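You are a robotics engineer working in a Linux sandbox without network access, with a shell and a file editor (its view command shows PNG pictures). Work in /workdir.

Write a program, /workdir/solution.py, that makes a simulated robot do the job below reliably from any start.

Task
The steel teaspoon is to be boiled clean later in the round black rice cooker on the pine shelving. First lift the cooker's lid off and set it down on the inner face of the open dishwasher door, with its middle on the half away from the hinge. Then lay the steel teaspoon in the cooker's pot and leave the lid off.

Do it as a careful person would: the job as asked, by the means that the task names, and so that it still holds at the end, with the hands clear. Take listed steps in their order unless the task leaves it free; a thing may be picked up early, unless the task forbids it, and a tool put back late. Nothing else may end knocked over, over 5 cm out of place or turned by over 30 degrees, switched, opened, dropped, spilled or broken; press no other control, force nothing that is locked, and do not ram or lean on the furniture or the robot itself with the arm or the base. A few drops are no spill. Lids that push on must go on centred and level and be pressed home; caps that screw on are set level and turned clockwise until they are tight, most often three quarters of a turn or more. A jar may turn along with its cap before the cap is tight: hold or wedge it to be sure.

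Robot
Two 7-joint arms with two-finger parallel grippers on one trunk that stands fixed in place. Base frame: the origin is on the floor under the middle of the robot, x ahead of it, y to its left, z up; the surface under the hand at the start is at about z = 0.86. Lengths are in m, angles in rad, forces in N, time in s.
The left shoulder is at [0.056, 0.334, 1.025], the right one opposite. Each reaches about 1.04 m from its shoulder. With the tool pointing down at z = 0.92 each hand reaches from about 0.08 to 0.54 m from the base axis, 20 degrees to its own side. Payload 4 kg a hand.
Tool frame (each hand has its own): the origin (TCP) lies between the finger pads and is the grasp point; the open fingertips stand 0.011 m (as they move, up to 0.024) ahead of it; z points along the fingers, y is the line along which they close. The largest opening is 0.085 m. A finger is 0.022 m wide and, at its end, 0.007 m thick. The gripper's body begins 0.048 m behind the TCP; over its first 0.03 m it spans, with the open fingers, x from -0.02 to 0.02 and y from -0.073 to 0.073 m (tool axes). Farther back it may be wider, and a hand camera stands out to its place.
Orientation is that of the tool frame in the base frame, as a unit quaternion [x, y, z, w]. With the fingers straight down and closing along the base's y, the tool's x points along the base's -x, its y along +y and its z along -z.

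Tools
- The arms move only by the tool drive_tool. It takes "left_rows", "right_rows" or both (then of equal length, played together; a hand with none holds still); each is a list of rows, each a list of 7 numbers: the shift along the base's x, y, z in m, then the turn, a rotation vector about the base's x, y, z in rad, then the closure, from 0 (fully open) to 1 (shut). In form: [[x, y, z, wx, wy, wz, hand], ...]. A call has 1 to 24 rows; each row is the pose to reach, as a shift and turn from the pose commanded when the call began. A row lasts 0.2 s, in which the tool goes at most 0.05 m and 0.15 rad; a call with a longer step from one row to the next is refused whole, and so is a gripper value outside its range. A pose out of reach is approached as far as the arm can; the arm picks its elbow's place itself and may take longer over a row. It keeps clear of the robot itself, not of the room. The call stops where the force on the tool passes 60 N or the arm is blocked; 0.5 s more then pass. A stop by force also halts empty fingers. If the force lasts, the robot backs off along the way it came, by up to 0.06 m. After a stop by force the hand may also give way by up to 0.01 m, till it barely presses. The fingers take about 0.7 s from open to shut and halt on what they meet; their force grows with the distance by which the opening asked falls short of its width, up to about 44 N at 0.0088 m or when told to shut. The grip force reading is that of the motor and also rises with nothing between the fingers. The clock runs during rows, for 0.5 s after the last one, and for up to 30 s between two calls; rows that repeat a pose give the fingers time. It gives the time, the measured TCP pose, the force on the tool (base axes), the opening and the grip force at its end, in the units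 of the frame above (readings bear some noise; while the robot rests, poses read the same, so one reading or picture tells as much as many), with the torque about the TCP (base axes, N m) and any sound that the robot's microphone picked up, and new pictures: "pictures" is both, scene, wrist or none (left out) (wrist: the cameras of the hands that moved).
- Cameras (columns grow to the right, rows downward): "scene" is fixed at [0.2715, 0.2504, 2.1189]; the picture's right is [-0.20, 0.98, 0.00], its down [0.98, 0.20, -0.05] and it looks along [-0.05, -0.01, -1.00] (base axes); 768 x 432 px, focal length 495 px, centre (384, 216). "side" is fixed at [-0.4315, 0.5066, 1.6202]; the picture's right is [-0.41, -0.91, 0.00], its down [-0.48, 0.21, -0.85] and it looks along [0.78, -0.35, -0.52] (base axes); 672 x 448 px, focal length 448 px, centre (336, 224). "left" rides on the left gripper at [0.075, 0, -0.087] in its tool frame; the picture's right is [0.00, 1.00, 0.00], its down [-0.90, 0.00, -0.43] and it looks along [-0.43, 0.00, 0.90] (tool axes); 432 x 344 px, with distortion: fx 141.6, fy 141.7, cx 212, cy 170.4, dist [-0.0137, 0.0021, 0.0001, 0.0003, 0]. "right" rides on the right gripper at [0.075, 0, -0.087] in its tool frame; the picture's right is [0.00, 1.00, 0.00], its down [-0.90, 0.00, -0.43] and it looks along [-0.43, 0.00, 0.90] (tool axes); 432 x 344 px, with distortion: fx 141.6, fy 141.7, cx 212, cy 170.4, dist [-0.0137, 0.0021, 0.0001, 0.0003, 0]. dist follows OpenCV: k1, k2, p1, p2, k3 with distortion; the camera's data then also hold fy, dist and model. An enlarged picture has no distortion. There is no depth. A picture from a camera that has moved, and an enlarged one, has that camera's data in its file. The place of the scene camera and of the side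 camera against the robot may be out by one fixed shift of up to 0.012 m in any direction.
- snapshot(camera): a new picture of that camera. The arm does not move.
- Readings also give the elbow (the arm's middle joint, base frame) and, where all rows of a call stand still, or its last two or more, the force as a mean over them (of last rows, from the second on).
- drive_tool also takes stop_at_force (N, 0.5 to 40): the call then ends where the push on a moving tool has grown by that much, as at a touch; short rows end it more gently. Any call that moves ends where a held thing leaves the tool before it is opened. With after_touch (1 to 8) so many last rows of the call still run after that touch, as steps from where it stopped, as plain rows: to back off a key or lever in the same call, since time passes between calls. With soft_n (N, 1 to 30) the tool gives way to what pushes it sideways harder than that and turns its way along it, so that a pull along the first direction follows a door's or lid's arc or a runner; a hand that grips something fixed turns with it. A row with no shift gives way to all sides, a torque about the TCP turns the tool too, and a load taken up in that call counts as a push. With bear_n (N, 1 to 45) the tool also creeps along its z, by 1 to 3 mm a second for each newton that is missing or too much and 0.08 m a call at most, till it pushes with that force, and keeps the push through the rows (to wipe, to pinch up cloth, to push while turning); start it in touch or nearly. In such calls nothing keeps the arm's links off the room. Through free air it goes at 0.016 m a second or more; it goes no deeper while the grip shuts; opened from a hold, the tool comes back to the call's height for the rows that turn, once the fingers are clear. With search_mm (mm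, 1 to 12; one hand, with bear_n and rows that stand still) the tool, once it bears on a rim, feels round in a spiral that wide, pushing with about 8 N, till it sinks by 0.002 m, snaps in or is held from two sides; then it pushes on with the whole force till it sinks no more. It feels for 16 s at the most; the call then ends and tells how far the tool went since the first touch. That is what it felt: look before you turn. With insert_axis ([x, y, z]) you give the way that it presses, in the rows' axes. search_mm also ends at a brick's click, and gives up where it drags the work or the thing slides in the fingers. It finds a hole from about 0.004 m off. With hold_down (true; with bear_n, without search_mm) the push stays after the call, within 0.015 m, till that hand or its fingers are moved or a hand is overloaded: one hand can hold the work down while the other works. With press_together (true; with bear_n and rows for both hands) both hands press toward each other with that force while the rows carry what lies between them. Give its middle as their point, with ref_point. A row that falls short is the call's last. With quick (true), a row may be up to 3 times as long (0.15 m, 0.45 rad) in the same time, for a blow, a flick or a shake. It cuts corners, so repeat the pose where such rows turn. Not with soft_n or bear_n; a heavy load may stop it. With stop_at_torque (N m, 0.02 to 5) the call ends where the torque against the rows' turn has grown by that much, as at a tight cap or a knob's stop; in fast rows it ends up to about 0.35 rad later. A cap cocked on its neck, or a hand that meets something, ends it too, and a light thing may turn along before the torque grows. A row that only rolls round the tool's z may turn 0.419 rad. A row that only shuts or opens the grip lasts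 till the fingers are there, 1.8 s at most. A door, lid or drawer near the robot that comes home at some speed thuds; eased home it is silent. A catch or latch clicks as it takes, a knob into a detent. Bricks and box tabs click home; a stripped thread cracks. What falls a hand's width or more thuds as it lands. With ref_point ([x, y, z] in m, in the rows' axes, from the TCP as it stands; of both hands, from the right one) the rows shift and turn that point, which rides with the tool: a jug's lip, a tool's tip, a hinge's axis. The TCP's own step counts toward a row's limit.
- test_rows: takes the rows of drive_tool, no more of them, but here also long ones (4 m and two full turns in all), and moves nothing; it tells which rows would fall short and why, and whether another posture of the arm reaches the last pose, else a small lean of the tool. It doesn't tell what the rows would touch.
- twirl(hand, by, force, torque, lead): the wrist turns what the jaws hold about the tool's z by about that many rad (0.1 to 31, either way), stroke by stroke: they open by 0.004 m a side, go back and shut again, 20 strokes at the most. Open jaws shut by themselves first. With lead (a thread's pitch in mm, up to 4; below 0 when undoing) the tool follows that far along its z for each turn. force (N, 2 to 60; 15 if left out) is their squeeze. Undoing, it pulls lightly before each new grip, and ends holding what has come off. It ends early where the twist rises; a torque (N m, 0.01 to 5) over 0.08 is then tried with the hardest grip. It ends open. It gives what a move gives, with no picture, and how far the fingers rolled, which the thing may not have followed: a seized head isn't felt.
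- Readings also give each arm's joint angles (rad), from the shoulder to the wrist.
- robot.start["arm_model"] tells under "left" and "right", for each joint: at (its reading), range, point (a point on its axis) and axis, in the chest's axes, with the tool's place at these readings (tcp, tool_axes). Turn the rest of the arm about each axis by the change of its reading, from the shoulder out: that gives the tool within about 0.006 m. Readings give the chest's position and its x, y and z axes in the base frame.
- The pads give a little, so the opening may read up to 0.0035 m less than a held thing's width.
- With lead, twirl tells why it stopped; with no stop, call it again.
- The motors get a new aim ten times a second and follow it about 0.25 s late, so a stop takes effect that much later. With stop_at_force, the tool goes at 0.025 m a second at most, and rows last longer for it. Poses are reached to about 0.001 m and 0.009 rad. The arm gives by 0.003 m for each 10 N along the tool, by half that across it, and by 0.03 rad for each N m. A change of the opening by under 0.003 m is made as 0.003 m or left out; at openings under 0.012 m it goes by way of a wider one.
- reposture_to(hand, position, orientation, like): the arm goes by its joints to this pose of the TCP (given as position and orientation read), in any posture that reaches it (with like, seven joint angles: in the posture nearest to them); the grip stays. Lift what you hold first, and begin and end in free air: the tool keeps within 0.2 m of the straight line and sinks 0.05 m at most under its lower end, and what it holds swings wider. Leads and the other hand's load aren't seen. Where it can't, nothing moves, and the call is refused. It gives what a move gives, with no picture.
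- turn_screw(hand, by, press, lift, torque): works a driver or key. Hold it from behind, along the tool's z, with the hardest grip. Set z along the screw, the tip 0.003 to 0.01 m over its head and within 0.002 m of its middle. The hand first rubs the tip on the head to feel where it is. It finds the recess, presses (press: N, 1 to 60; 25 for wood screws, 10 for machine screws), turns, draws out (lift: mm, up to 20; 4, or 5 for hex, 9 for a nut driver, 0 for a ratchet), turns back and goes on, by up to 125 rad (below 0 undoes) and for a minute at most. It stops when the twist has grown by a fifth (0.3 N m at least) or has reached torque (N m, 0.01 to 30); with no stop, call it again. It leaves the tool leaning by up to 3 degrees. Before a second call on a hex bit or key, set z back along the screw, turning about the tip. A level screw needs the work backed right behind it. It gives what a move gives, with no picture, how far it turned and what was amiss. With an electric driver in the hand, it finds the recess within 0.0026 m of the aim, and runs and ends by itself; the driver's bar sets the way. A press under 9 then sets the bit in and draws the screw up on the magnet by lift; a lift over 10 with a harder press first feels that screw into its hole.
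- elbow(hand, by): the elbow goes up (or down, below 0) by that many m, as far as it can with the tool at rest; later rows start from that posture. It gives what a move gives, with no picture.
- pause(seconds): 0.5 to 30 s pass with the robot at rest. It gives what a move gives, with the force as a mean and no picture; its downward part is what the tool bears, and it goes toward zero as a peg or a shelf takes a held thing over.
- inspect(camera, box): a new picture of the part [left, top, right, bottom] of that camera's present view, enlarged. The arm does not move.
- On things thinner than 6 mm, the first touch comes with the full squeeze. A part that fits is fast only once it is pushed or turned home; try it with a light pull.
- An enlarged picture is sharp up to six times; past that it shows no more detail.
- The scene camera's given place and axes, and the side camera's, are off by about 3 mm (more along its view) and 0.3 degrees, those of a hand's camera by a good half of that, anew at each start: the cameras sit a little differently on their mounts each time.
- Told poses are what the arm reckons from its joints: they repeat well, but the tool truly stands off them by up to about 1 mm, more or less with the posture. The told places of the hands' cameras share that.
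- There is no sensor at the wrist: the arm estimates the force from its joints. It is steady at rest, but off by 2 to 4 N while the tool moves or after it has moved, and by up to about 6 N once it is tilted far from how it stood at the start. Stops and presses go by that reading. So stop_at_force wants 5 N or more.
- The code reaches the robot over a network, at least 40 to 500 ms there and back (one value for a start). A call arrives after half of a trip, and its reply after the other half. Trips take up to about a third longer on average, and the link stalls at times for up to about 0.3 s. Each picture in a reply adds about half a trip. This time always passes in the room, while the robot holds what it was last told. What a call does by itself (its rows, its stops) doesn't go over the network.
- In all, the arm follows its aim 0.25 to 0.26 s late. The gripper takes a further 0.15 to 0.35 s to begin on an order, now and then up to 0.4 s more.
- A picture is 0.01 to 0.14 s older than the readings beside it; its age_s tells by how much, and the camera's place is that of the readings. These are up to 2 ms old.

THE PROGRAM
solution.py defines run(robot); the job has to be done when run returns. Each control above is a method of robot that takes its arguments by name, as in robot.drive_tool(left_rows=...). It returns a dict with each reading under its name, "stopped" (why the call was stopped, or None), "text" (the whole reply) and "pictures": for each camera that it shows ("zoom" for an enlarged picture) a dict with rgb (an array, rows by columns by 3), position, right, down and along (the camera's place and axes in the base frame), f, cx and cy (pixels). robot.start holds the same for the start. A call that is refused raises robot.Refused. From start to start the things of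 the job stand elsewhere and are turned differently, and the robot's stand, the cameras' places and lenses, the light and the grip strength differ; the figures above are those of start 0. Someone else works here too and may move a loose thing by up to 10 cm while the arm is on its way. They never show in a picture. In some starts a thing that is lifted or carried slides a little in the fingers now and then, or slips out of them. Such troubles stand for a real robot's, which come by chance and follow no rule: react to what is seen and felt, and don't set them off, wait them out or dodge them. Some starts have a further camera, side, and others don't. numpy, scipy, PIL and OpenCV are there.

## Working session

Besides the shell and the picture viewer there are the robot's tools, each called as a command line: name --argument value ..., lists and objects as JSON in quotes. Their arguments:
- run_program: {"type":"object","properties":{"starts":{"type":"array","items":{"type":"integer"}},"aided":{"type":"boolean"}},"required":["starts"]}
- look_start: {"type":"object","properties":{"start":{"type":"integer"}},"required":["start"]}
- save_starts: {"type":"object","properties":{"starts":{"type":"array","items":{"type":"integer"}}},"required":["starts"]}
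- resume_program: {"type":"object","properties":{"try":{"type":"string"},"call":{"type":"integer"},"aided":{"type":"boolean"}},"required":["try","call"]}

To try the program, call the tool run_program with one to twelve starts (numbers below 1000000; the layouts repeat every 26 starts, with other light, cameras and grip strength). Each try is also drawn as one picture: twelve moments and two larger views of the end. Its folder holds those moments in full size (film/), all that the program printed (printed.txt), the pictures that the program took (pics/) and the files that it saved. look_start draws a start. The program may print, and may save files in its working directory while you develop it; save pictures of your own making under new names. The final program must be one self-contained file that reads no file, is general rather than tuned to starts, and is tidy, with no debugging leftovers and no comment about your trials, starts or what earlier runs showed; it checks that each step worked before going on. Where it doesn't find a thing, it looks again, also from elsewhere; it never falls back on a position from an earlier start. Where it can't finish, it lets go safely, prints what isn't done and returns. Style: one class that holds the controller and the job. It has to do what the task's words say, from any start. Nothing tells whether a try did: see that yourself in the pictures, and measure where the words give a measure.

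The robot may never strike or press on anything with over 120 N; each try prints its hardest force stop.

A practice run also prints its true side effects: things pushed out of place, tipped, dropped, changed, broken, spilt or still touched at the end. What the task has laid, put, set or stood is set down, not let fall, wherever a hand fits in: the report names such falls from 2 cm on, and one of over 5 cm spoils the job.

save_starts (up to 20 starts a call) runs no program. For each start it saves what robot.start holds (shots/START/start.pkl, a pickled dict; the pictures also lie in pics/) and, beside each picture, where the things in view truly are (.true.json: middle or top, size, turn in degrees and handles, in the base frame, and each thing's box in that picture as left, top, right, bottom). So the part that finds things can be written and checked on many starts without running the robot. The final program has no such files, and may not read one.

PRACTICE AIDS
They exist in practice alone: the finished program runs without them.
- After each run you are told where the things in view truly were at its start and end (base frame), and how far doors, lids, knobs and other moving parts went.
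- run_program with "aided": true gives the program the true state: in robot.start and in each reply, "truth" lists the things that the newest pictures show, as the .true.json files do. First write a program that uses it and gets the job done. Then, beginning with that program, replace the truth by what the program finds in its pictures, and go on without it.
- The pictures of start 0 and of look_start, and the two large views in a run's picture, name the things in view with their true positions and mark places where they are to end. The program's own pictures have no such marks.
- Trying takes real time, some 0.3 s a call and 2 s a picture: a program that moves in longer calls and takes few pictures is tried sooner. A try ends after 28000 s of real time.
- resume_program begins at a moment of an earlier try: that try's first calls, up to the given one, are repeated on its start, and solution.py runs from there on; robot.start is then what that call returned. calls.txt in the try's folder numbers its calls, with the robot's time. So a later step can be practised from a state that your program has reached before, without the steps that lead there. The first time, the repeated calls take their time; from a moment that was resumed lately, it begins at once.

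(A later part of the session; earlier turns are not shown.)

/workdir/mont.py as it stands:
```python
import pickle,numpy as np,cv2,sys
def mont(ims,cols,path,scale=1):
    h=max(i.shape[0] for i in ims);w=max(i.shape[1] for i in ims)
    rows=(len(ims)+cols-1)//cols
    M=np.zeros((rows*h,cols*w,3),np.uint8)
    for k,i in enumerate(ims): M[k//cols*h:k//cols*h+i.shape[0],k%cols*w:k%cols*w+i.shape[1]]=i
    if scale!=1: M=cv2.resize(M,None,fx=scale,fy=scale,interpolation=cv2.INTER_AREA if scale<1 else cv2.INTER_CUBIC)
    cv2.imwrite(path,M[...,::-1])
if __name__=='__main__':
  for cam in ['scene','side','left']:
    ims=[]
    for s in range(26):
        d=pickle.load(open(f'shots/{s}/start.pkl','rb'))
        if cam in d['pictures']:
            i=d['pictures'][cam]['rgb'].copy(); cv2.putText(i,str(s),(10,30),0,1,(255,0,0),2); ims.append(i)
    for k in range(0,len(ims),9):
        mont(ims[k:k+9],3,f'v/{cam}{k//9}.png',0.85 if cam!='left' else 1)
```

```bash
cd /workdir; cat > ends.py <<'EOF'
import glob,sys,cv2,numpy as np
from mont import mont
ims=[]
for d in sorted(glob.glob(f'runs/{sys.argv[1]}_*')):
    Z=sorted(glob.glob(d+'/pics/*_zoom.png'));print(d,len(Z),end='; ')
    for f in Z[-2:]:
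        i=(255*(cv2.imread(f)[...,::-1]/255)**0.65).astype(np.uint8);i=cv2.resize(i,(270,215),interpolation=cv2.INTER_AREA)
        cv2.putText(i,d.split('start')[1],(5,20),0,0.6,(255,0,0),2);ims.append(i)
mont(ims,6,'v/a.png')
EOF
python3 ends.py 017
```

```text
runs/017_start78 19; runs/017_start80 16; runs/017_start82 13; runs/017_start84 13; runs/017_start86 13; runs/017_start88 16; runs/017_start90 13; runs/017_start92 16; runs/017_start95 13; runs/017_start99 16; 
```

View /workdir/v/a.png

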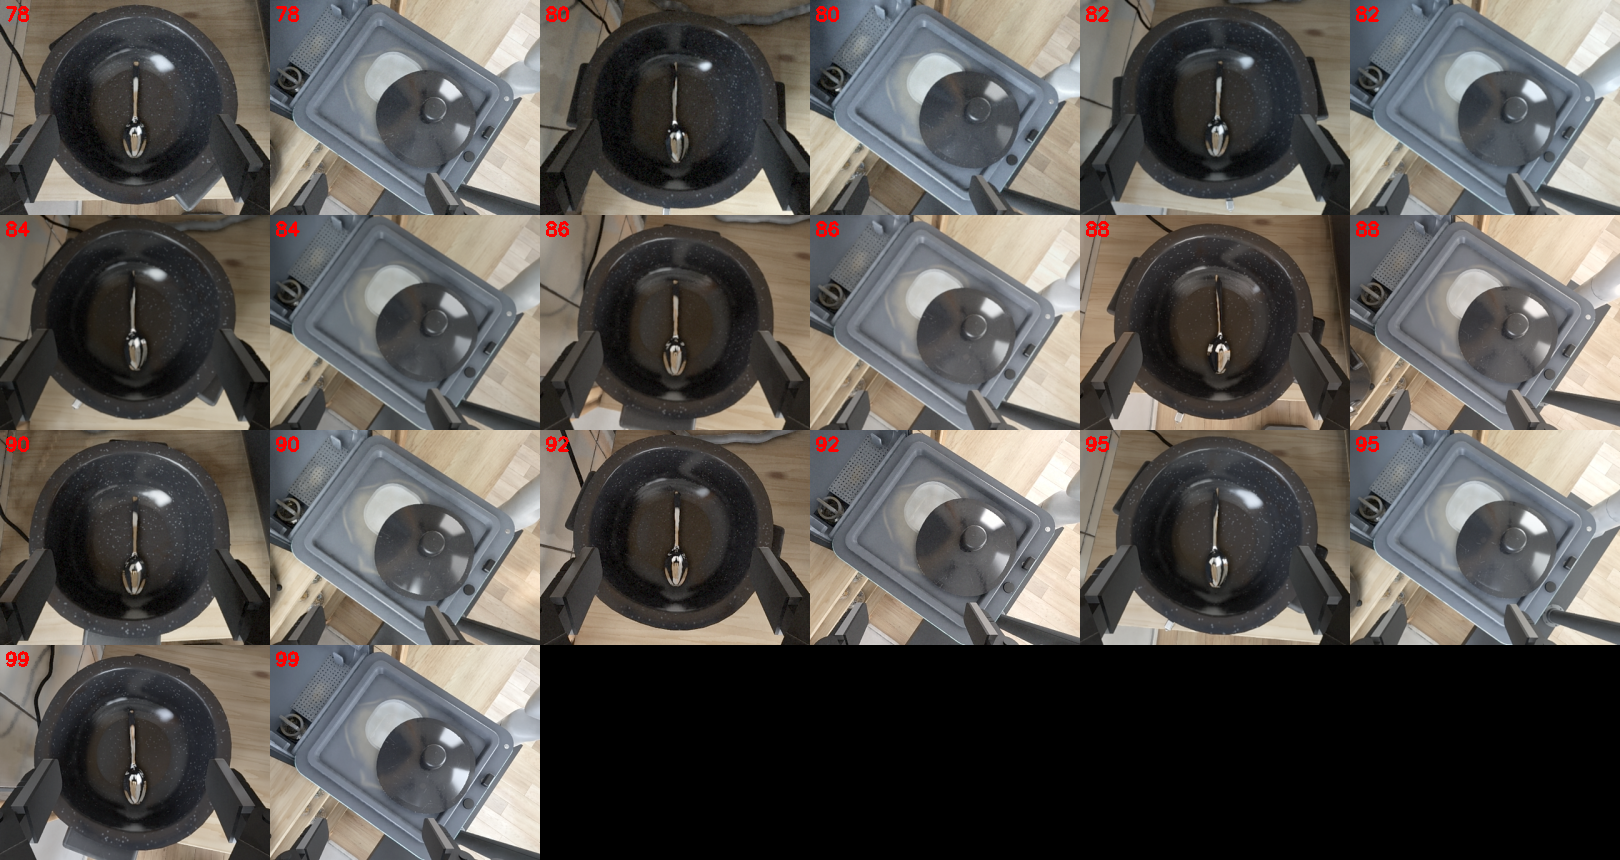

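run_program --starts '[26001,26003,26005,26007,26009,26011,520013,520015,520016,520018,520023,520024]'

```text
start 26001: the program ran to its end; ended at 146 s after 69 calls; force stops 0; side effects: none; picture: runs/018_start26001/film.png
truly, at the start (base frame, m): rice cooker lid middle [0.603, 0.328, 1.01], turned -93.0 degrees; open dishwasher door top [0.205, -0.049, 1.008], turned 0.0 degrees; teaspoon middle [0.257, 0.677, 1.085], turned -118.0 degrees; towel roll middle [0.566, -0.27, 1.051]; vinegar mister button middle [0.653, -0.38, 0.981], slid to -0.0 (shut 0.0, open 0.004); vinegar mister cap middle [0.653, -0.38, 0.978], turned -70.0 degrees; wooden scrubbing brush middle [0.49, -0.52, 0.907], turned 0.0 degrees; sugar jar middle [0.517, 0.312, 1.511], turned -90.0 degrees; dishwasher door middle [0.281, -0.05, 0.987], turned to 89.0 degrees (shut 0.0, open 89.0); sump cover middle [0.535, -0.077, 0.987], turned 0.0 degrees; lentils jar middle [0.533, 0.152, 1.526], turned -88.0 degrees; water mister button middle [0.684, -0.429, 0.981], slid to -0.0 (shut 0.0, open 0.004); water mister cap middle [0.684, -0.429, 0.978], turned -70.0 degrees; vinegar mister middle [0.653, -0.38, 0.915], turned -70.0 degrees; sugar jar clip middle [0.452, 0.312, 1.585], turned to -0.0 degrees (shut 0.0, open 80.0); lid middle [0.48, -0.172, 0.812], turned 0.0 degrees
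truly, at the end (base frame, m): rice cooker lid middle [0.228, -0.043, 1.041], turned -159.0 degrees; open dishwasher door top [0.205, -0.049, 1.008], turned 0.0 degrees; teaspoon middle [0.606, 0.328, 0.922], turned -179.0 degrees; cooker top [0.603, 0.328, 0.915], turned -93.0 degrees; towel roll middle [0.566, -0.27, 1.051]; rice cooker heat dial middle [0.493, 0.334, 0.912], turned to 210.0 degrees (shut 210.0, open 0.0); vinegar mister button middle [0.653, -0.38, 0.981], slid to -0.0 (shut 0.0, open 0.004); vinegar mister cap middle [0.653, -0.38, 0.978], turned -70.0 degrees; wooden scrubbing brush middle [0.49, -0.52, 0.907], turned 0.0 degrees; dishwasher door middle [0.281, -0.049, 0.987], turned to 89.0 degrees (shut 0.0, open 89.0); sump cover middle [0.535, -0.077, 0.987], turned 0.0 degrees; rice cooker middle [0.603, 0.328, 0.922], turned -93.0 degrees; water mister button middle [0.684, -0.429, 0.981], slid to -0.0 (shut 0.0, open 0.004); water mister cap middle [0.684, -0.429, 0.978], turned -70.0 degrees; sugar jar middle [0.517, 0.312, 1.511], turned -90.0 degrees; vinegar mister middle [0.653, -0.38, 0.915], turned -70.0 degrees
truly, parts that move: vinegar mister button slides from 0 (shut) to 4 (open) mm: -0 at the start, -0 to -0 on the way, -0 at the end; dishwasher door turns from 0 (shut) to 89 (open) degrees: 89 at the start, 89 to 89 on the way, 89 at the end; water mister button slides from 0 (shut) to 4 (open) mm: -0 at the start, -0 to -0 on the way, -0 at the end; sugar jar clip turns from 0 (shut) to 80 (open) degrees: -0 at the start, -0 to -0 on the way, -0 at the end; tub light button slides from 0 (shut) to 2 (open) mm: -0 at the start, -0 to -0 on the way, -0 at the end; rice cooker heat dial turns from 210 (shut) to 0 (open) degrees: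 210 at the start, 210 to 210 on the way, 210 at the end; water tank slides from 0 (shut) to 200 (open) mm: 0 at the start, 0 to 0 on the way, 0 at the end; chickpea jar lid turns from 0 (shut) to 150 (open) degrees: -0 at the start, -0 to -0 on the way, -0 at the end
Done: the lid is on the dishwasher door and the teaspoon is in the pot.

start 26003: the program ran to its end; ended at 223 s after 92 calls; force stops 0; side effects: none; picture: runs/018_start26003/film.png
truly, at the start (base frame, m): rice cooker lid middle [0.623, 0.269, 1.01], turned -1.0 degrees; open dishwasher door top [0.205, -0.049, 1.008], turned 0.0 degrees; teaspoon middle [0.306, 0.621, 1.085], turned 45.0 degrees; towel roll middle [0.566, -0.27, 1.051]; sugar jar middle [0.517, 0.312, 1.511], turned -90.0 degrees; vinegar mister button middle [0.653, -0.38, 0.981], slid to -0.0 (shut 0.0, open 0.004); vinegar mister cap middle [0.653, -0.38, 0.978], turned -70.0 degrees; wooden scrubbing brush middle [0.49, -0.52, 0.907], turned 0.0 degrees; dishwasher door middle [0.281, -0.05, 0.987], turned to 89.0 degrees (shut 0.0, open 89.0); sump cover middle [0.535, -0.077, 0.987], turned 0.0 degrees; rice jar middle [0.506, 0.442, 1.509], turned -90.0 degrees; water mister button middle [0.684, -0.429, 0.981], slid to -0.0 (shut 0.0, open 0.004); water mister cap middle [0.684, -0.429, 0.978], turned -70.0 degrees; vinegar mister middle [0.653, -0.38, 0.915], turned -70.0 degrees; lid middle [0.48, -0.172, 0.812], turned 0.0 degrees; rice jar clip middle [0.45, 0.442, 1.582], turned to -0.0 degrees (shut 0.0, open 80.0)
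truly, at the end (base frame, m): rice cooker lid middle [0.23, -0.043, 1.041], turned -60.0 degrees; open dishwasher door top [0.205, -0.049, 1.008], turned 0.0 degrees; teaspoon middle [0.626, 0.271, 0.922], turned 177.0 degrees; cooker top [0.623, 0.269, 0.915], turned -1.0 degrees; towel roll middle [0.566, -0.27, 1.051]; vinegar mister button middle [0.653, -0.38, 0.981], slid to -0.0 (shut 0.0, open 0.004); vinegar mister cap middle [0.653, -0.38, 0.978], turned -70.0 degrees; wooden scrubbing brush middle [0.49, -0.52, 0.907], turned 0.0 degrees; dishwasher door middle [0.281, -0.049, 0.987], turned to 89.0 degrees (shut 0.0, open 89.0); sump cover middle [0.535, -0.077, 0.987], turned 0.0 degrees; water mister cap middle [0.684, -0.429, 0.978], turned -70.0 degrees; sugar jar middle [0.517, 0.312, 1.511], turned -90.0 degrees; vinegar mister middle [0.653, -0.38, 0.915], turned -70.0 degrees; rice cooker middle [0.623, 0.269, 0.922], turned -1.0 degrees; lid middle [0.48, -0.172, 0.812], turned 0.0 degrees; turmeric jar lid middle [0.501, 0.263, 0.809], turned to -0.0 degrees (shut 0.0, open 150.0)
truly, parts that move: vinegar mister button slides from 0 (shut) to 4 (open) mm: -0 at the start, -0 to -0 on the way, -0 at the end; dishwasher door turns from 0 (shut) to 89 (open) degrees: 89 at the start, 89 to 89 on the way, 89 at the end; water mister button slides from 0 (shut) to 4 (open) mm: -0 at the start, -0 to -0 on the way, -0 at the end; rice jar clip turns from 0 (shut) to 80 (open) degrees: -0 at the start, -0 to -0 on the way, -0 at the end; tub light button slides from 0 (shut) to 2 (open) mm: -0 at the start, -0 to -0 on the way, -0 at the end; turmeric jar lid turns from 0 (shut) to 150 (open) degrees: -0 at the start, -0 to -0 on the way, -0 at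 the end; rice cooker heat dial turns from 210 (shut) to 0 (open) degrees: 210 at the start, 210 to 210 on the way, 210 at the end; water tank slides from 0 (shut) to 200 (open) mm: 0 at the start, 0 to 0 on the way, 0 at the end
Done: the lid is on the dishwasher door and the teaspoon is in the pot.

start 26005: the program ran to its end; ended at 138 s after 69 calls; force stops 0; side effects: none; picture: runs/018_start26005/film.png
truly, at the start (base frame, m): rice cooker lid middle [0.62, 0.32, 1.01], turned -83.0 degrees; open dishwasher door top [0.205, -0.049, 1.008], turned 0.0 degrees; teaspoon middle [0.248, 0.647, 1.085], turned -52.0 degrees; towel roll middle [0.566, -0.27, 1.051]; sugar jar middle [0.517, 0.312, 1.511], turned -90.0 degrees; vinegar mister button middle [0.653, -0.38, 0.981], slid to -0.0 (shut 0.0, open 0.004); vinegar mister cap middle [0.653, -0.38, 0.978], turned -70.0 degrees; wooden scrubbing brush middle [0.49, -0.52, 0.907], turned 0.0 degrees; dishwasher door middle [0.281, -0.05, 0.987], turned to 89.0 degrees (shut 0.0, open 89.0); rice jar middle [0.506, 0.442, 1.509], turned -90.0 degrees; sump cover middle [0.535, -0.077, 0.987], turned 0.0 degrees; water mister button middle [0.684, -0.429, 0.981], slid to -0.0 (shut 0.0, open 0.004); water mister cap middle [0.684, -0.429, 0.978], turned -70.0 degrees; vinegar mister middle [0.653, -0.38, 0.915], turned -70.0 degrees; lid middle [0.48, -0.172, 0.812], turned 0.0 degrees; sugar jar clip middle [0.452, 0.312, 1.585], turned to -0.0 degrees (shut 0.0, open 80.0)
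truly, at the end (base frame, m): rice cooker lid middle [0.228, -0.046, 1.041], turned -148.0 degrees; open dishwasher door top [0.205, -0.049, 1.008], turned 0.0 degrees; teaspoon middle [0.622, 0.318, 0.922], turned 177.0 degrees; cooker top [0.62, 0.32, 0.915], turned -83.0 degrees; towel roll middle [0.566, -0.27, 1.051]; rice cooker heat dial middle [0.511, 0.308, 0.912], turned to 210.0 degrees (shut 210.0, open 0.0); vinegar mister button middle [0.653, -0.38, 0.981], slid to -0.0 (shut 0.0, open 0.004); vinegar mister cap middle [0.653, -0.38, 0.978], turned -70.0 degrees; wooden scrubbing brush middle [0.49, -0.52, 0.907], turned 0.0 degrees; dishwasher door middle [0.281, -0.049, 0.987], turned to 89.0 degrees (shut 0.0, open 89.0); sump cover middle [0.535, -0.077, 0.987], turned 0.0 degrees; water mister cap middle [0.684, -0.429, 0.978], turned -70.0 degrees; sugar jar middle [0.517, 0.312, 1.511], turned -90.0 degrees; rice cooker middle [0.62, 0.32, 0.922], turned -83.0 degrees; vinegar mister middle [0.653, -0.38, 0.915], turned -70.0 degrees; lid middle [0.48, -0.172, 0.812], turned 0.0 degrees
truly, parts that move: vinegar mister button slides from 0 (shut) to 4 (open) mm: -0 at the start, -0 to -0 on the way, -0 at the end; dishwasher door turns from 0 (shut) to 89 (open) degrees: 89 at the start, 89 to 89 on the way, 89 at the end; water mister button slides from 0 (shut) to 4 (open) mm: -0 at the start, -0 to -0 on the way, -0 at the end; sugar jar clip turns from 0 (shut) to 80 (open) degrees: -0 at the start, -0 to -0 on the way, -0 at the end; tub light button slides from 0 (shut) to 2 (open) mm: -0 at the start, -0 to -0 on the way, -0 at the end; rice cooker heat dial turns from 210 (shut) to 0 (open) degrees: 210 at the start, 210 to 210 on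 the way, 210 at the end; turmeric jar lid turns from 0 (shut) to 150 (open) degrees: -0 at the start, -0 to -0 on the way, -0 at the end; herbs jar lid turns from 0 (shut) to 150 (open) degrees: -0 at the start, -0 to -0 on the way, -0 at the end
Done: the lid is on the dishwasher door and the teaspoon is in the pot.

start 26007: the program ran to its end; ended at 150 s after 71 calls; force stops 0; side effects: none; picture: runs/018_start26007/film.png
truly, at the start (base frame, m): rice cooker lid middle [0.613, 0.452, 1.01], turned 50.0 degrees; open dishwasher door top [0.205, 0.001, 1.008], turned 0.0 degrees; teaspoon middle [0.341, 0.645, 1.085], turned 150.0 degrees; towel roll middle [0.566, -0.22, 1.051]; wooden scrubbing brush middle [0.49, -0.47, 0.907], turned 0.0 degrees; vinegar mister button middle [0.653, -0.33, 0.981], slid to -0.0 (shut 0.0, open 0.004); vinegar mister cap middle [0.653, -0.33, 0.978], turned -70.0 degrees; sugar jar middle [0.517, 0.362, 1.511], turned -90.0 degrees; water mister button middle [0.684, -0.379, 0.981], slid to -0.0 (shut 0.0, open 0.004); water mister cap middle [0.684, -0.379, 0.978], turned -70.0 degrees; soap mister button middle [0.7, -0.322, 0.981], slid to -0.0 (shut 0.0, open 0.004); soap mister cap middle [0.7, -0.322, 0.978], turned -70.0 degrees; vinegar mister middle [0.653, -0.33, 0.915], turned -70.0 degrees; rice jar middle [0.506, 0.492, 1.509], turned -90.0 degrees; sump cover middle [0.535, -0.027, 0.987], turned 0.0 degrees; dishwasher door middle [0.281, 0.0, 0.987], turned to 89.0 degrees (shut 0.0, open 89.0)
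truly, at the end (base frame, m): rice cooker lid middle [0.229, 0.005, 1.041], turned -23.0 degrees; open dishwasher door top [0.205, 0.001, 1.008], turned 0.0 degrees; teaspoon middle [0.615, 0.453, 0.922], turned -168.0 degrees; cooker top [0.613, 0.452, 0.915], turned 50.0 degrees; towel roll middle [0.566, -0.22, 1.051]; wooden scrubbing brush middle [0.49, -0.47, 0.907], turned 0.0 degrees; vinegar mister cap middle [0.653, -0.33, 0.978], turned -70.0 degrees; water mister cap middle [0.684, -0.379, 0.978], turned -70.0 degrees; soap mister button middle [0.7, -0.322, 0.981], slid to -0.0 (shut 0.0, open 0.004); soap mister cap middle [0.7, -0.322, 0.978], turned -70.0 degrees; sugar jar middle [0.517, 0.362, 1.511], turned -90.0 degrees; vinegar mister middle [0.653, -0.33, 0.915], turned -70.0 degrees; rice cooker middle [0.613, 0.452, 0.922], turned 50.0 degrees; sump cover middle [0.535, -0.027, 0.987], turned 0.0 degrees; dishwasher door middle [0.281, 0.001, 0.987], turned to 89.0 degrees (shut 0.0, open 89.0); turmeric jar lid middle [0.501, 0.313, 0.809], turned to -0.0 degrees (shut 0.0, open 150.0)
truly, parts that move: vinegar mister button slides from 0 (shut) to 4 (open) mm: -0 at the start, -0 to -0 on the way, -0 at the end; water mister button slides from 0 (shut) to 4 (open) mm: -0 at the start, -0 to -0 on the way, -0 at the end; soap mister button slides from 0 (shut) to 4 (open) mm: -0 at the start, -0 to -0 on the way, -0 at the end; dishwasher door turns from 0 (shut) to 89 (open) degrees: 89 at the start, 89 to 89 on the way, 89 at the end; tub light button slides from 0 (shut) to 2 (open) mm: -0 at the start, -0 to -0 on the way, -0 at the end; turmeric jar lid turns from 0 (shut) to 150 (open) degrees: -0 at the start, -0 to -0 on the way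, -0 at the end; rice cooker heat dial turns from 210 (shut) to 0 (open) degrees: 210 at the start, 210 to 210 on the way, 210 at the end; herbs jar lid turns from 0 (shut) to 150 (open) degrees: -0 at the start, -0 to -0 on the way, -0 at the end
Done: the lid is on the dishwasher door and the teaspoon is in the pot.

start 26009: the program ran to its end; ended at 139 s after 65 calls; force stops 0; side effects: none; picture: runs/018_start26009/film.png
truly, at the start (base frame, m): rice cooker lid middle [0.563, 0.395, 1.01], turned -16.0 degrees; open dishwasher door top [0.205, -0.049, 1.008], turned 0.0 degrees; teaspoon middle [0.258, 0.681, 1.085], turned 45.0 degrees; towel roll middle [0.566, -0.27, 1.051]; sugar jar middle [0.517, 0.312, 1.511], turned -90.0 degrees; vinegar mister button middle [0.653, -0.38, 0.981], slid to -0.0 (shut 0.0, open 0.004); vinegar mister cap middle [0.653, -0.38, 0.978], turned -70.0 degrees; wooden scrubbing brush middle [0.49, -0.52, 0.907], turned 0.0 degrees; rice jar middle [0.506, 0.442, 1.509], turned -90.0 degrees; dishwasher door middle [0.281, -0.05, 0.987], turned to 89.0 degrees (shut 0.0, open 89.0); sump cover middle [0.535, -0.077, 0.987], turned 0.0 degrees; water mister cap middle [0.684, -0.429, 0.978], turned -70.0 degrees; vinegar mister middle [0.653, -0.38, 0.915], turned -70.0 degrees; lentils jar middle [0.533, 0.152, 1.526], turned -88.0 degrees; sugar jar clip middle [0.452, 0.312, 1.585], turned to -0.0 degrees (shut 0.0, open 80.0); rice jar clip middle [0.45, 0.442, 1.582], turned to -0.0 degrees (shut 0.0, open 80.0)
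truly, at the end (base frame, m): rice cooker lid middle [0.231, -0.043, 1.041], turned -88.0 degrees; open dishwasher door top [0.205, -0.049, 1.008], turned 0.0 degrees; teaspoon middle [0.567, 0.395, 0.922], turned -171.0 degrees; cooker top [0.563, 0.395, 0.915], turned -16.0 degrees; towel roll middle [0.566, -0.27, 1.051]; rice cooker heat dial middle [0.533, 0.289, 0.912], turned to 210.0 degrees (shut 210.0, open 0.0); vinegar mister cap middle [0.653, -0.38, 0.978], turned -70.0 degrees; wooden scrubbing brush middle [0.49, -0.52, 0.907], turned 0.0 degrees; rice cooker middle [0.563, 0.395, 0.922], turned -16.0 degrees; dishwasher door middle [0.281, -0.049, 0.987], turned to 89.0 degrees (shut 0.0, open 89.0); sump cover middle [0.535, -0.077, 0.987], turned 0.0 degrees; sugar jar middle [0.517, 0.312, 1.511], turned -90.0 degrees; vinegar mister middle [0.653, -0.38, 0.915], turned -70.0 degrees; turmeric jar lid middle [0.501, 0.263, 0.809], turned to -0.0 degrees (shut 0.0, open 150.0); dishwasher filter middle [0.535, 0.041, 0.98], turned 0.0 degrees; turmeric jar clip middle [0.466, 0.243, 0.787], turned to -0.0 degrees (shut 0.0, open 80.0)
truly, parts that move: vinegar mister button slides from 0 (shut) to 4 (open) mm: -0 at the start, -0 to -0 on the way, -0 at the end; dishwasher door turns from 0 (shut) to 89 (open) degrees: 89 at the start, 89 to 89 on the way, 89 at the end; sugar jar clip turns from 0 (shut) to 80 (open) degrees: -0 at the start, -0 to -0 on the way, -0 at the end; rice jar clip turns from 0 (shut) to 80 (open) degrees: -0 at the start, -0 to -0 on the way, -0 at the end; water tank slides from 0 (shut) to 200 (open) mm: 0 at the start, 0 to 0 on the way, 0 at the end; rice cooker heat dial turns from 210 (shut) to 0 (open) degrees: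 210 at the start, 210 to 210 on the way, 210 at the end; turmeric jar lid turns from 0 (shut) to 150 (open) degrees: -0 at the start, -0 to -0 on the way, -0 at the end; herbs jar lid turns from 0 (shut) to 150 (open) degrees: -0 at the start, -0 to -0 on the way, -0 at the end
Done: the lid is on the dishwasher door and the teaspoon is in the pot.

start 26011: the program ran to its end; ended at 208 s after 97 calls; force stops 0; side effects: none; picture: runs/018_start26011/film.png
truly, at the start (base frame, m): rice cooker lid middle [0.653, 0.389, 1.01], turned -7.0 degrees; open dishwasher door top [0.205, -0.049, 1.008], turned 0.0 degrees; teaspoon middle [0.25, 0.694, 1.085], turned 118.0 degrees; towel roll middle [0.566, -0.27, 1.051]; vinegar mister button middle [0.653, -0.38, 0.981], slid to -0.0 (shut 0.0, open 0.004); vinegar mister cap middle [0.653, -0.38, 0.978], turned -70.0 degrees; wooden scrubbing brush middle [0.49, -0.52, 0.907], turned 0.0 degrees; sugar jar middle [0.517, 0.312, 1.511], turned -90.0 degrees; dishwasher door middle [0.281, -0.05, 0.987], turned to 89.0 degrees (shut 0.0, open 89.0); sump cover middle [0.535, -0.077, 0.987], turned 0.0 degrees; rice jar middle [0.506, 0.442, 1.509], turned -90.0 degrees; water mister button middle [0.684, -0.429, 0.981], slid to -0.0 (shut 0.0, open 0.004); water mister cap middle [0.684, -0.429, 0.978], turned -70.0 degrees; vinegar mister middle [0.653, -0.38, 0.915], turned -70.0 degrees; lid middle [0.48, -0.172, 0.812], turned 0.0 degrees; sugar jar clip middle [0.452, 0.312, 1.585], turned to -0.0 degrees (shut 0.0, open 80.0)
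truly, at the end (base frame, m): rice cooker lid middle [0.228, -0.041, 1.041], turned -79.0 degrees; open dishwasher door top [0.205, -0.049, 1.008], turned 0.0 degrees; teaspoon middle [0.655, 0.392, 0.922], turned -173.0 degrees; cooker top [0.653, 0.389, 0.915], turned -7.0 degrees; towel roll middle [0.566, -0.27, 1.051]; vinegar mister button middle [0.653, -0.38, 0.981], slid to -0.0 (shut 0.0, open 0.004); vinegar mister cap middle [0.653, -0.38, 0.978], turned -70.0 degrees; wooden scrubbing brush middle [0.49, -0.52, 0.907], turned 0.0 degrees; dishwasher door middle [0.281, -0.049, 0.987], turned to 89.0 degrees (shut 0.0, open 89.0); sump cover middle [0.535, -0.077, 0.987], turned 0.0 degrees; water mister button middle [0.684, -0.429, 0.981], slid to -0.0 (shut 0.0, open 0.004); water mister cap middle [0.684, -0.429, 0.978], turned -70.0 degrees; sugar jar middle [0.517, 0.312, 1.511], turned -90.0 degrees; vinegar mister middle [0.653, -0.38, 0.915], turned -70.0 degrees; lid middle [0.48, -0.172, 0.812], turned 0.0 degrees; rice cooker heat dial middle [0.639, 0.28, 0.912], turned to 210.0 degrees (shut 210.0, open 0.0)
truly, parts that move: vinegar mister button slides from 0 (shut) to 4 (open) mm: -0 at the start, -0 to -0 on the way, -0 at the end; dishwasher door turns from 0 (shut) to 89 (open) degrees: 89 at the start, 89 to 89 on the way, 89 at the end; water mister button slides from 0 (shut) to 4 (open) mm: -0 at the start, -0 to -0 on the way, -0 at the end; sugar jar clip turns from 0 (shut) to 80 (open) degrees: -0 at the start, -0 to -0 on the way, -0 at the end; tub light button slides from 0 (shut) to 2 (open) mm: -0 at the start, -0 to -0 on the way, -0 at the end; rice cooker heat dial turns from 210 (shut) to 0 (open) degrees: 210 at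 the start, 210 to 210 on the way, 210 at the end; turmeric jar lid turns from 0 (shut) to 150 (open) degrees: -0 at the start, -0 to -0 on the way, -0 at the end; water tank slides from 0 (shut) to 200 (open) mm: 0 at the start, 0 to 0 on the way, 0 at the end
Done: the lid is on the dishwasher door and the teaspoon is in the pot.

start 520013: the program ran to its end; ended at 183 s after 84 calls; force stops 0; side effects: none; picture: runs/018_start520013/film.png
truly, at the start (base frame, m): rice cooker lid middle [0.617, 0.365, 1.01], turned -35.0 degrees; open dishwasher door top [0.255, 0.001, 1.008], turned 0.0 degrees; teaspoon middle [0.39, 0.748, 1.085], turned 119.0 degrees; towel roll middle [0.616, -0.22, 1.051]; wooden scrubbing brush middle [0.54, -0.47, 0.907], turned 0.0 degrees; dishwasher door middle [0.331, 0.0, 0.987], turned to 89.0 degrees (shut 0.0, open 89.0); sugar jar middle [0.567, 0.362, 1.511], turned -90.0 degrees; lentils jar middle [0.583, 0.202, 1.526], turned -88.0 degrees; sump cover middle [0.585, -0.027, 0.987], turned 0.0 degrees; vinegar mister middle [0.703, -0.33, 0.915], turned -70.0 degrees; sugar jar clip middle [0.502, 0.362, 1.585], turned to -0.0 degrees (shut 0.0, open 80.0); buckwheat jar middle [0.545, 0.057, 1.48], turned -72.0 degrees; lid middle [0.53, -0.122, 0.812], turned 0.0 degrees; buckwheat jar clip middle [0.5, 0.042, 1.528], turned to -0.0 degrees (shut 0.0, open 80.0); water mister middle [0.734, -0.379, 0.915], turned -70.0 degrees; rice jar middle [0.556, 0.492, 1.509], turned -90.0 degrees
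truly, at the end (base frame, m): rice cooker lid middle [0.282, 0.003, 1.041], turned -95.0 degrees; open dishwasher door top [0.255, 0.001, 1.008], turned 0.0 degrees; teaspoon middle [0.621, 0.363, 0.922], turned -176.0 degrees; cooker top [0.617, 0.365, 0.915], turned -35.0 degrees; towel roll middle [0.616, -0.22, 1.051]; rice cooker heat dial middle [0.554, 0.275, 0.912], turned to 210.0 degrees (shut 210.0, open 0.0); wooden scrubbing brush middle [0.54, -0.47, 0.907], turned 0.0 degrees; rice cooker middle [0.617, 0.365, 0.922], turned -35.0 degrees; sugar jar middle [0.567, 0.362, 1.511], turned -90.0 degrees; dishwasher door middle [0.331, 0.001, 0.987], turned to 89.0 degrees (shut 0.0, open 89.0); turmeric jar lid middle [0.551, 0.313, 0.809], turned to -0.0 degrees (shut 0.0, open 150.0); dishwasher filter middle [0.585, 0.091, 0.98], turned 0.0 degrees; turmeric jar clip middle [0.516, 0.293, 0.787], turned to -0.0 degrees (shut 0.0, open 80.0); rice jar middle [0.556, 0.492, 1.509], turned -90.0 degrees; sump cover middle [0.585, -0.027, 0.987], turned 0.0 degrees; vinegar mister middle [0.703, -0.33, 0.915], turned -70.0 degrees
truly, parts that move: dishwasher door turns from 0 (shut) to 89 (open) degrees: 89 at the start, 89 to 89 on the way, 89 at the end; sugar jar clip turns from 0 (shut) to 80 (open) degrees: -0 at the start, -0 to -0 on the way, -0 at the end; buckwheat jar clip turns from 0 (shut) to 80 (open) degrees: -0 at the start, -0 to -0 on the way, -0 at the end; rice cooker heat dial turns from 210 (shut) to 0 (open) degrees: 210 at the start, 210 to 210 on the way, 210 at the end; turmeric jar lid turns from 0 (shut) to 150 (open) degrees: -0 at the start, -0 to -0 on the way, -0 at the end; herbs jar lid turns from 0 (shut) to 150 (open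) degrees: -0 at the start, -0 to -0 on the way, -0 at the end; chilli jar lid turns from 0 (shut) to 150 (open) degrees: -0 at the start, -0 to -0 on the way, -0 at the end; water tank slides from 0 (shut) to 200 (open) mm: 0 at the start, 0 to 0 on the way, 0 at the end
Done: the lid is on the dishwasher door and the teaspoon is in the pot.

start 520015: the program ran to its end; ended at 130 s after 68 calls; force stops 0; side effects: none; picture: runs/018_start520015/film.png
truly, at the start (base frame, m): rice cooker lid middle [0.571, 0.312, 1.01], turned 35.0 degrees; open dishwasher door top [0.205, -0.049, 1.008], turned 0.0 degrees; teaspoon middle [0.277, 0.608, 1.084], turned 102.0 degrees; towel roll middle [0.566, -0.27, 1.051]; sugar jar middle [0.517, 0.312, 1.511], turned -90.0 degrees; vinegar mister cap middle [0.653, -0.38, 0.978], turned -70.0 degrees; wooden scrubbing brush middle [0.49, -0.52, 0.907], turned 0.0 degrees; dishwasher door middle [0.281, -0.05, 0.987], turned to 89.0 degrees (shut 0.0, open 89.0); rice jar middle [0.506, 0.442, 1.509], turned -90.0 degrees; sump cover middle [0.535, -0.077, 0.987], turned 0.0 degrees; water mister button middle [0.684, -0.429, 0.981], slid to -0.0 (shut 0.0, open 0.004); water mister cap middle [0.684, -0.429, 0.978], turned -70.0 degrees; vinegar mister middle [0.653, -0.38, 0.915], turned -70.0 degrees; sugar jar clip middle [0.452, 0.312, 1.585], turned to -0.0 degrees (shut 0.0, open 80.0); lentils jar middle [0.533, 0.152, 1.526], turned -88.0 degrees; rice jar clip middle [0.45, 0.442, 1.582], turned to -0.0 degrees (shut 0.0, open 80.0)
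truly, at the end (base frame, m): rice cooker lid middle [0.228, -0.044, 1.041], turned -28.0 degrees; open dishwasher door top [0.205, -0.049, 1.008], turned 0.0 degrees; teaspoon middle [0.574, 0.312, 0.922], turned 179.0 degrees; cooker top [0.571, 0.313, 0.915], turned 35.0 degrees; towel roll middle [0.566, -0.27, 1.051]; vinegar mister button middle [0.653, -0.38, 0.981], slid to -0.0 (shut 0.0, open 0.004); vinegar mister cap middle [0.653, -0.38, 0.978], turned -70.0 degrees; wooden scrubbing brush middle [0.49, -0.52, 0.907], turned 0.0 degrees; rice cooker middle [0.571, 0.313, 0.922], turned 35.0 degrees; dishwasher door middle [0.281, -0.049, 0.987], turned to 89.0 degrees (shut 0.0, open 89.0); sump cover middle [0.535, -0.077, 0.987], turned 0.0 degrees; water mister cap middle [0.684, -0.429, 0.978], turned -70.0 degrees; sugar jar middle [0.517, 0.312, 1.511], turned -90.0 degrees; vinegar mister middle [0.653, -0.38, 0.915], turned -70.0 degrees; tub light button middle [0.479, -0.034, 1.336], slid to -0.0 (shut 0.0, open 0.002); dishwasher filter middle [0.535, 0.041, 0.98], turned 0.0 degrees
truly, parts that move: dishwasher door turns from 0 (shut) to 89 (open) degrees: 89 at the start, 89 to 89 on the way, 89 at the end; water mister button slides from 0 (shut) to 4 (open) mm: -0 at the start, -0 to -0 on the way, -0 at the end; sugar jar clip turns from 0 (shut) to 80 (open) degrees: -0 at the start, -0 to -0 on the way, -0 at the end; rice jar clip turns from 0 (shut) to 80 (open) degrees: -0 at the start, -0 to -0 on the way, -0 at the end; tub light button slides from 0 (shut) to 2 (open) mm: -0 at the start, -0 to -0 on the way, -0 at the end; rice cooker heat dial turns from 210 (shut) to 0 (open) degrees: 210 at the start, 210 to 210 on the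 way, 210 at the end; water tank slides from 0 (shut) to 200 (open) mm: 0 at the start, 0 to 0 on the way, 0 at the end; chickpea jar lid turns from 0 (shut) to 150 (open) degrees: -0 at the start, -0 to -0 on the way, -0 at the end
Done: the lid is on the dishwasher door and the teaspoon is in the pot.

start 520016: the program ran to its end; ended at 137 s after 74 calls; force stops 0; side effects: none; picture: runs/018_start520016/film.png
truly, at the start (base frame, m): rice cooker lid middle [0.644, 0.442, 1.01], turned -69.0 degrees; open dishwasher door top [0.255, 0.001, 1.008], turned 0.0 degrees; teaspoon middle [0.319, 0.735, 1.085], turned 153.0 degrees; towel roll middle [0.616, -0.22, 1.051]; wooden scrubbing brush middle [0.54, -0.47, 0.907], turned 0.0 degrees; vinegar mister cap middle [0.703, -0.33, 0.978], turned -70.0 degrees; dishwasher door middle [0.331, 0.0, 0.987], turned to 89.0 degrees (shut 0.0, open 89.0); potted plant middle [0.074, 0.659, 1.185], turned 0.0 degrees; sugar jar middle [0.567, 0.362, 1.511], turned -90.0 degrees; sump cover middle [0.585, -0.027, 0.987], turned 0.0 degrees; vinegar mister middle [0.703, -0.33, 0.915], turned -70.0 degrees; rice jar middle [0.556, 0.492, 1.509], turned -90.0 degrees; lid middle [0.53, -0.122, 0.812], turned 0.0 degrees; sugar jar clip middle [0.502, 0.362, 1.585], turned to -0.0 degrees (shut 0.0, open 80.0); rice jar clip middle [0.5, 0.492, 1.582], turned to -0.0 degrees (shut 0.0, open 80.0); lentils jar middle [0.583, 0.202, 1.526], turned -88.0 degrees
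truly, at the end (base frame, m): rice cooker lid middle [0.282, 0.005, 1.041], turned -135.0 degrees; open dishwasher door top [0.255, 0.001, 1.008], turned 0.0 degrees; teaspoon middle [0.649, 0.442, 0.922], turned -172.0 degrees; cooker top [0.644, 0.442, 0.915], turned -69.0 degrees; rice cooker heat dial middle [0.541, 0.403, 0.912], turned to 210.0 degrees (shut 210.0, open 0.0); towel roll middle [0.616, -0.22, 1.051]; wooden scrubbing brush middle [0.54, -0.47, 0.907], turned 0.0 degrees; rice cooker middle [0.644, 0.442, 0.922], turned -69.0 degrees; sugar jar middle [0.567, 0.362, 1.511], turned -90.0 degrees; vinegar mister cap middle [0.703, -0.33, 0.978], turned -70.0 degrees; dishwasher door middle [0.331, 0.001, 0.987], turned to 89.0 degrees (shut 0.0, open 89.0); turmeric jar lid middle [0.551, 0.313, 0.809], turned to -0.0 degrees (shut 0.0, open 150.0); dishwasher filter middle [0.585, 0.091, 0.98], turned 0.0 degrees; turmeric jar clip middle [0.516, 0.293, 0.787], turned to -0.0 degrees (shut 0.0, open 80.0); rice jar middle [0.556, 0.492, 1.509], turned -90.0 degrees; sump cover middle [0.585, -0.027, 0.987], turned 0.0 degrees
truly, parts that move: dishwasher door turns from 0 (shut) to 89 (open) degrees: 89 at the start, 89 to 89 on the way, 89 at the end; sugar jar clip turns from 0 (shut) to 80 (open) degrees: -0 at the start, -0 to -0 on the way, -0 at the end; rice jar clip turns from 0 (shut) to 80 (open) degrees: -0 at the start, -0 to -0 on the way, -0 at the end; rice cooker heat dial turns from 210 (shut) to 0 (open) degrees: 210 at the start, 210 to 210 on the way, 210 at the end; buckwheat jar clip turns from 0 (shut) to 80 (open) degrees: -0 at the start, -0 to -0 on the way, -0 at the end; turmeric jar lid turns from 0 (shut) to 150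 (open) degrees: -0 at the start, -0 to -0 on the way, -0 at the end; herbs jar lid turns from 0 (shut) to 150 (open) degrees: -0 at the start, -0 to -0 on the way, -0 at the end; water tank slides from 0 (shut) to 200 (open) mm: 0 at the start, 0 to 0 on the way, 0 at the end
Done: the lid is on the dishwasher door and the teaspoon is in the pot.

start 520018: the program ran to its end; ended at 148 s after 71 calls; force stops 0; side effects: none; picture: runs/018_start520018/film.png
truly, at the start (base frame, m): rice cooker lid middle [0.606, 0.429, 1.01], turned -12.0 degrees; open dishwasher door top [0.205, -0.049, 1.008], turned 0.0 degrees; teaspoon middle [0.316, 0.712, 1.085], turned 131.0 degrees; towel roll middle [0.566, -0.27, 1.051]; sugar jar middle [0.517, 0.312, 1.511], turned -90.0 degrees; vinegar mister button middle [0.653, -0.38, 0.981], slid to -0.0 (shut 0.0, open 0.004); vinegar mister cap middle [0.653, -0.38, 0.978], turned -70.0 degrees; wooden scrubbing brush middle [0.49, -0.52, 0.907], turned 0.0 degrees; rice jar middle [0.506, 0.442, 1.509], turned -90.0 degrees; dishwasher door middle [0.281, -0.05, 0.987], turned to 89.0 degrees (shut 0.0, open 89.0); sump cover middle [0.535, -0.077, 0.987], turned 0.0 degrees; water mister button middle [0.684, -0.429, 0.981], slid to -0.0 (shut 0.0, open 0.004); lentils jar middle [0.533, 0.152, 1.526], turned -88.0 degrees; water mister cap middle [0.684, -0.429, 0.978], turned -70.0 degrees; vinegar mister middle [0.653, -0.38, 0.915], turned -70.0 degrees; sugar jar clip middle [0.452, 0.312, 1.585], turned to -0.0 degrees (shut 0.0, open 80.0)
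truly, at the end (base frame, m): rice cooker lid middle [0.228, -0.046, 1.041], turned -87.0 degrees; open dishwasher door top [0.205, -0.049, 1.008], turned 0.0 degrees; teaspoon middle [0.61, 0.43, 0.922], turned -166.0 degrees; cooker top [0.606, 0.429, 0.915], turned -12.0 degrees; towel roll middle [0.566, -0.27, 1.051]; vinegar mister button middle [0.653, -0.38, 0.981], slid to -0.0 (shut 0.0, open 0.004); vinegar mister cap middle [0.653, -0.38, 0.978], turned -70.0 degrees; wooden scrubbing brush middle [0.49, -0.52, 0.907], turned 0.0 degrees; dishwasher door middle [0.281, -0.049, 0.987], turned to 89.0 degrees (shut 0.0, open 89.0); rice cooker heat dial middle [0.584, 0.321, 0.912], turned to 210.0 degrees (shut 210.0, open 0.0); sump cover middle [0.535, -0.077, 0.987], turned 0.0 degrees; water mister button middle [0.684, -0.429, 0.981], slid to -0.0 (shut 0.0, open 0.004); water mister cap middle [0.684, -0.429, 0.978], turned -70.0 degrees; sugar jar middle [0.517, 0.312, 1.511], turned -90.0 degrees; vinegar mister middle [0.653, -0.38, 0.915], turned -70.0 degrees; rice cooker middle [0.606, 0.429, 0.922], turned -12.0 degrees
truly, parts that move: vinegar mister button slides from 0 (shut) to 4 (open) mm: -0 at the start, -0 to -0 on the way, -0 at the end; dishwasher door turns from 0 (shut) to 89 (open) degrees: 89 at the start, 89 to 89 on the way, 89 at the end; water mister button slides from 0 (shut) to 4 (open) mm: -0 at the start, -0 to -0 on the way, -0 at the end; sugar jar clip turns from 0 (shut) to 80 (open) degrees: -0 at the start, -0 to -0 on the way, -0 at the end; rice cooker heat dial turns from 210 (shut) to 0 (open) degrees: 210 at the start, 210 to 210 on the way, 210 at the end; turmeric jar lid turns from 0 (shut) to 150 (open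) degrees: -0 at the start, -0 to -0 on the way, -0 at the end; water tank slides from 0 (shut) to 200 (open) mm: 0 at the start, 0 to 0 on the way, 0 at the end; chilli jar lid turns from 0 (shut) to 150 (open) degrees: -0 at the start, -0 to -0 on the way, -0 at the end
Done: the lid is on the dishwasher door and the teaspoon is in the pot.

start 520023: the program ran to its end; ended at 172 s after 91 calls; force stops 0; side effects: none; picture: runs/018_start520023/film.png
truly, at the start (base frame, m): rice cooker lid middle [0.629, 0.413, 1.01], turned 134.0 degrees; open dishwasher door top [0.205, 0.001, 1.008], turned 0.0 degrees; teaspoon middle [0.346, 0.742, 1.085], turned 111.0 degrees; towel roll middle [0.566, -0.22, 1.051]; wooden scrubbing brush middle [0.49, -0.47, 0.907], turned 0.0 degrees; vinegar mister button middle [0.653, -0.33, 0.981], slid to -0.0 (shut 0.0, open 0.004); vinegar mister cap middle [0.653, -0.33, 0.978], turned -70.0 degrees; sugar jar middle [0.517, 0.362, 1.511], turned -90.0 degrees; water mister cap middle [0.684, -0.379, 0.978], turned -70.0 degrees; rice jar middle [0.506, 0.492, 1.509], turned -90.0 degrees; soap mister cap middle [0.7, -0.322, 0.978], turned -70.0 degrees; vinegar mister middle [0.653, -0.33, 0.915], turned -70.0 degrees; lentils jar middle [0.533, 0.202, 1.526], turned -88.0 degrees; sump cover middle [0.535, -0.027, 0.987], turned 0.0 degrees; dishwasher door middle [0.281, 0.0, 0.987], turned to 89.0 degrees (shut 0.0, open 89.0); sugar jar clip middle [0.452, 0.362, 1.585], turned to -0.0 degrees (shut 0.0, open 80.0)
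truly, at the end (base frame, m): rice cooker lid middle [0.229, 0.005, 1.041], turned 64.0 degrees; open dishwasher door top [0.205, 0.001, 1.008], turned 0.0 degrees; teaspoon middle [0.633, 0.414, 0.922], turned -176.0 degrees; cooker top [0.629, 0.413, 0.915], turned 134.0 degrees; towel roll middle [0.566, -0.22, 1.051]; wooden scrubbing brush middle [0.49, -0.47, 0.907], turned 0.0 degrees; vinegar mister cap middle [0.653, -0.33, 0.978], turned -70.0 degrees; water mister cap middle [0.684, -0.379, 0.978], turned -70.0 degrees; sugar jar middle [0.517, 0.362, 1.511], turned -90.0 degrees; soap mister cap middle [0.7, -0.322, 0.978], turned -70.0 degrees; vinegar mister middle [0.653, -0.33, 0.915], turned -70.0 degrees; rice cooker middle [0.629, 0.413, 0.922], turned 134.0 degrees; sump cover middle [0.535, -0.027, 0.987], turned 0.0 degrees; dishwasher door middle [0.281, 0.001, 0.987], turned to 89.0 degrees (shut 0.0, open 89.0); turmeric jar lid middle [0.501, 0.313, 0.809], turned to -0.0 degrees (shut 0.0, open 150.0); dishwasher filter middle [0.535, 0.091, 0.98], turned 0.0 degrees
truly, parts that move: vinegar mister button slides from 0 (shut) to 4 (open) mm: -0 at the start, -0 to -0 on the way, -0 at the end; dishwasher door turns from 0 (shut) to 89 (open) degrees: 89 at the start, 89 to 89 on the way, 89 at the end; sugar jar clip turns from 0 (shut) to 80 (open) degrees: -0 at the start, -0 to -0 on the way, -0 at the end; tub light button slides from 0 (shut) to 2 (open) mm: -0 at the start, -0 to -0 on the way, -0 at the end; turmeric jar lid turns from 0 (shut) to 150 (open) degrees: -0 at the start, -0 to -0 on the way, -0 at the end; water tank slides from 0 (shut) to 200 (open) mm: 0 at the start, 0 to 0 on the way, 0 at the end; beans jar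 lid turns from 0 (shut) to 150 (open) degrees: -0 at the start, -0 to -0 on the way, -0 at the end
Done: the lid is on the dishwasher door and the teaspoon is in the pot.

start 520024: the program ran to its end; ended at 180 s after 75 calls; force stops 0; side effects: none; picture: runs/018_start520024/film.png
truly, at the start (base frame, m): rice cooker lid middle [0.835, 0.421, 1.01], turned -91.0 degrees; open dishwasher door top [0.355, 0.001, 1.008], turned 0.0 degrees; teaspoon middle [0.412, 0.658, 1.085], turned 112.0 degrees; potted plant middle [0.174, 0.659, 1.185], turned 0.0 degrees; dishwasher door middle [0.431, 0.0, 0.987], turned to 89.0 degrees (shut 0.0, open 89.0); towel roll middle [0.716, -0.22, 1.051]; wooden scrubbing brush middle [0.64, -0.47, 0.907], turned 0.0 degrees; sugar jar middle [0.667, 0.362, 1.511], turned -90.0 degrees
truly, at the end (base frame, m): rice cooker lid middle [0.381, 0.007, 1.041], turned -143.0 degrees; open dishwasher door top [0.355, 0.001, 1.008], turned 0.0 degrees; teaspoon middle [0.839, 0.423, 0.922], turned -170.0 degrees; cooker top [0.835, 0.421, 0.915], turned -91.0 degrees; rice cooker heat dial middle [0.725, 0.422, 0.912], turned to 210.0 degrees (shut 210.0, open 0.0); sugar jar middle [0.667, 0.362, 1.511], turned -90.0 degrees; dishwasher door middle [0.431, 0.001, 0.987], turned to 89.0 degrees (shut 0.0, open 89.0); towel roll middle [0.716, -0.22, 1.051]; wooden scrubbing brush middle [0.64, -0.47, 0.907], turned 0.0 degrees; dishwasher filter middle [0.685, 0.091, 0.98], turned 0.0 degrees; rice jar middle [0.656, 0.492, 1.509], turned -90.0 degrees; turmeric jar clip middle [0.616, 0.293, 0.787], turned to -0.0 degrees (shut 0.0, open 80.0); lentils jar middle [0.683, 0.202, 1.526],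 turned -88.0 degrees; rice cooker middle [0.835, 0.421, 0.922], turned -91.0 degrees; herbs jar clip middle [0.612, 0.216, 0.787], turned to -0.0 degrees (shut 0.0, open 80.0); turmeric jar middle [0.647, 0.311, 0.766], turned -60.0 degrees
truly, parts that move: dishwasher door turns from 0 (shut) to 89 (open) degrees: 89 at the start, 89 to 89 on the way, 89 at the end; buckwheat jar clip turns from 0 (shut) to 80 (open) degrees: -0 at the start, -0 to -0 on the way, -0 at the end; water tank slides from 0 (shut) to 200 (open) mm: 0 at the start, 0 to 0 on the way, 0 at the end; buckwheat jar lid turns from 0 (shut) to 150 (open) degrees: -0 at the start, -0 to -0 on the way, -0 at the end; sugar jar clip turns from 0 (shut) to 80 (open) degrees: -0 at the start, -0 to -0 on the way, -0 at the end; rice cooker heat dial turns from 210 (shut) to 0 (open) degrees: 210 at the start, 210 to 210 on the way, 210 at the end; rice jar clip turns from 0 (shut) to 80 (open) degrees: -0 at the start, -0 to -0 on the way, -0 at the end; spray arm hub turns from 0 (shut) to 360 (open) degrees: -0 at the start, -0 to -0 on the way, 0 at the end
Done: the lid is on the dishwasher door and the teaspoon is in the pot.
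```

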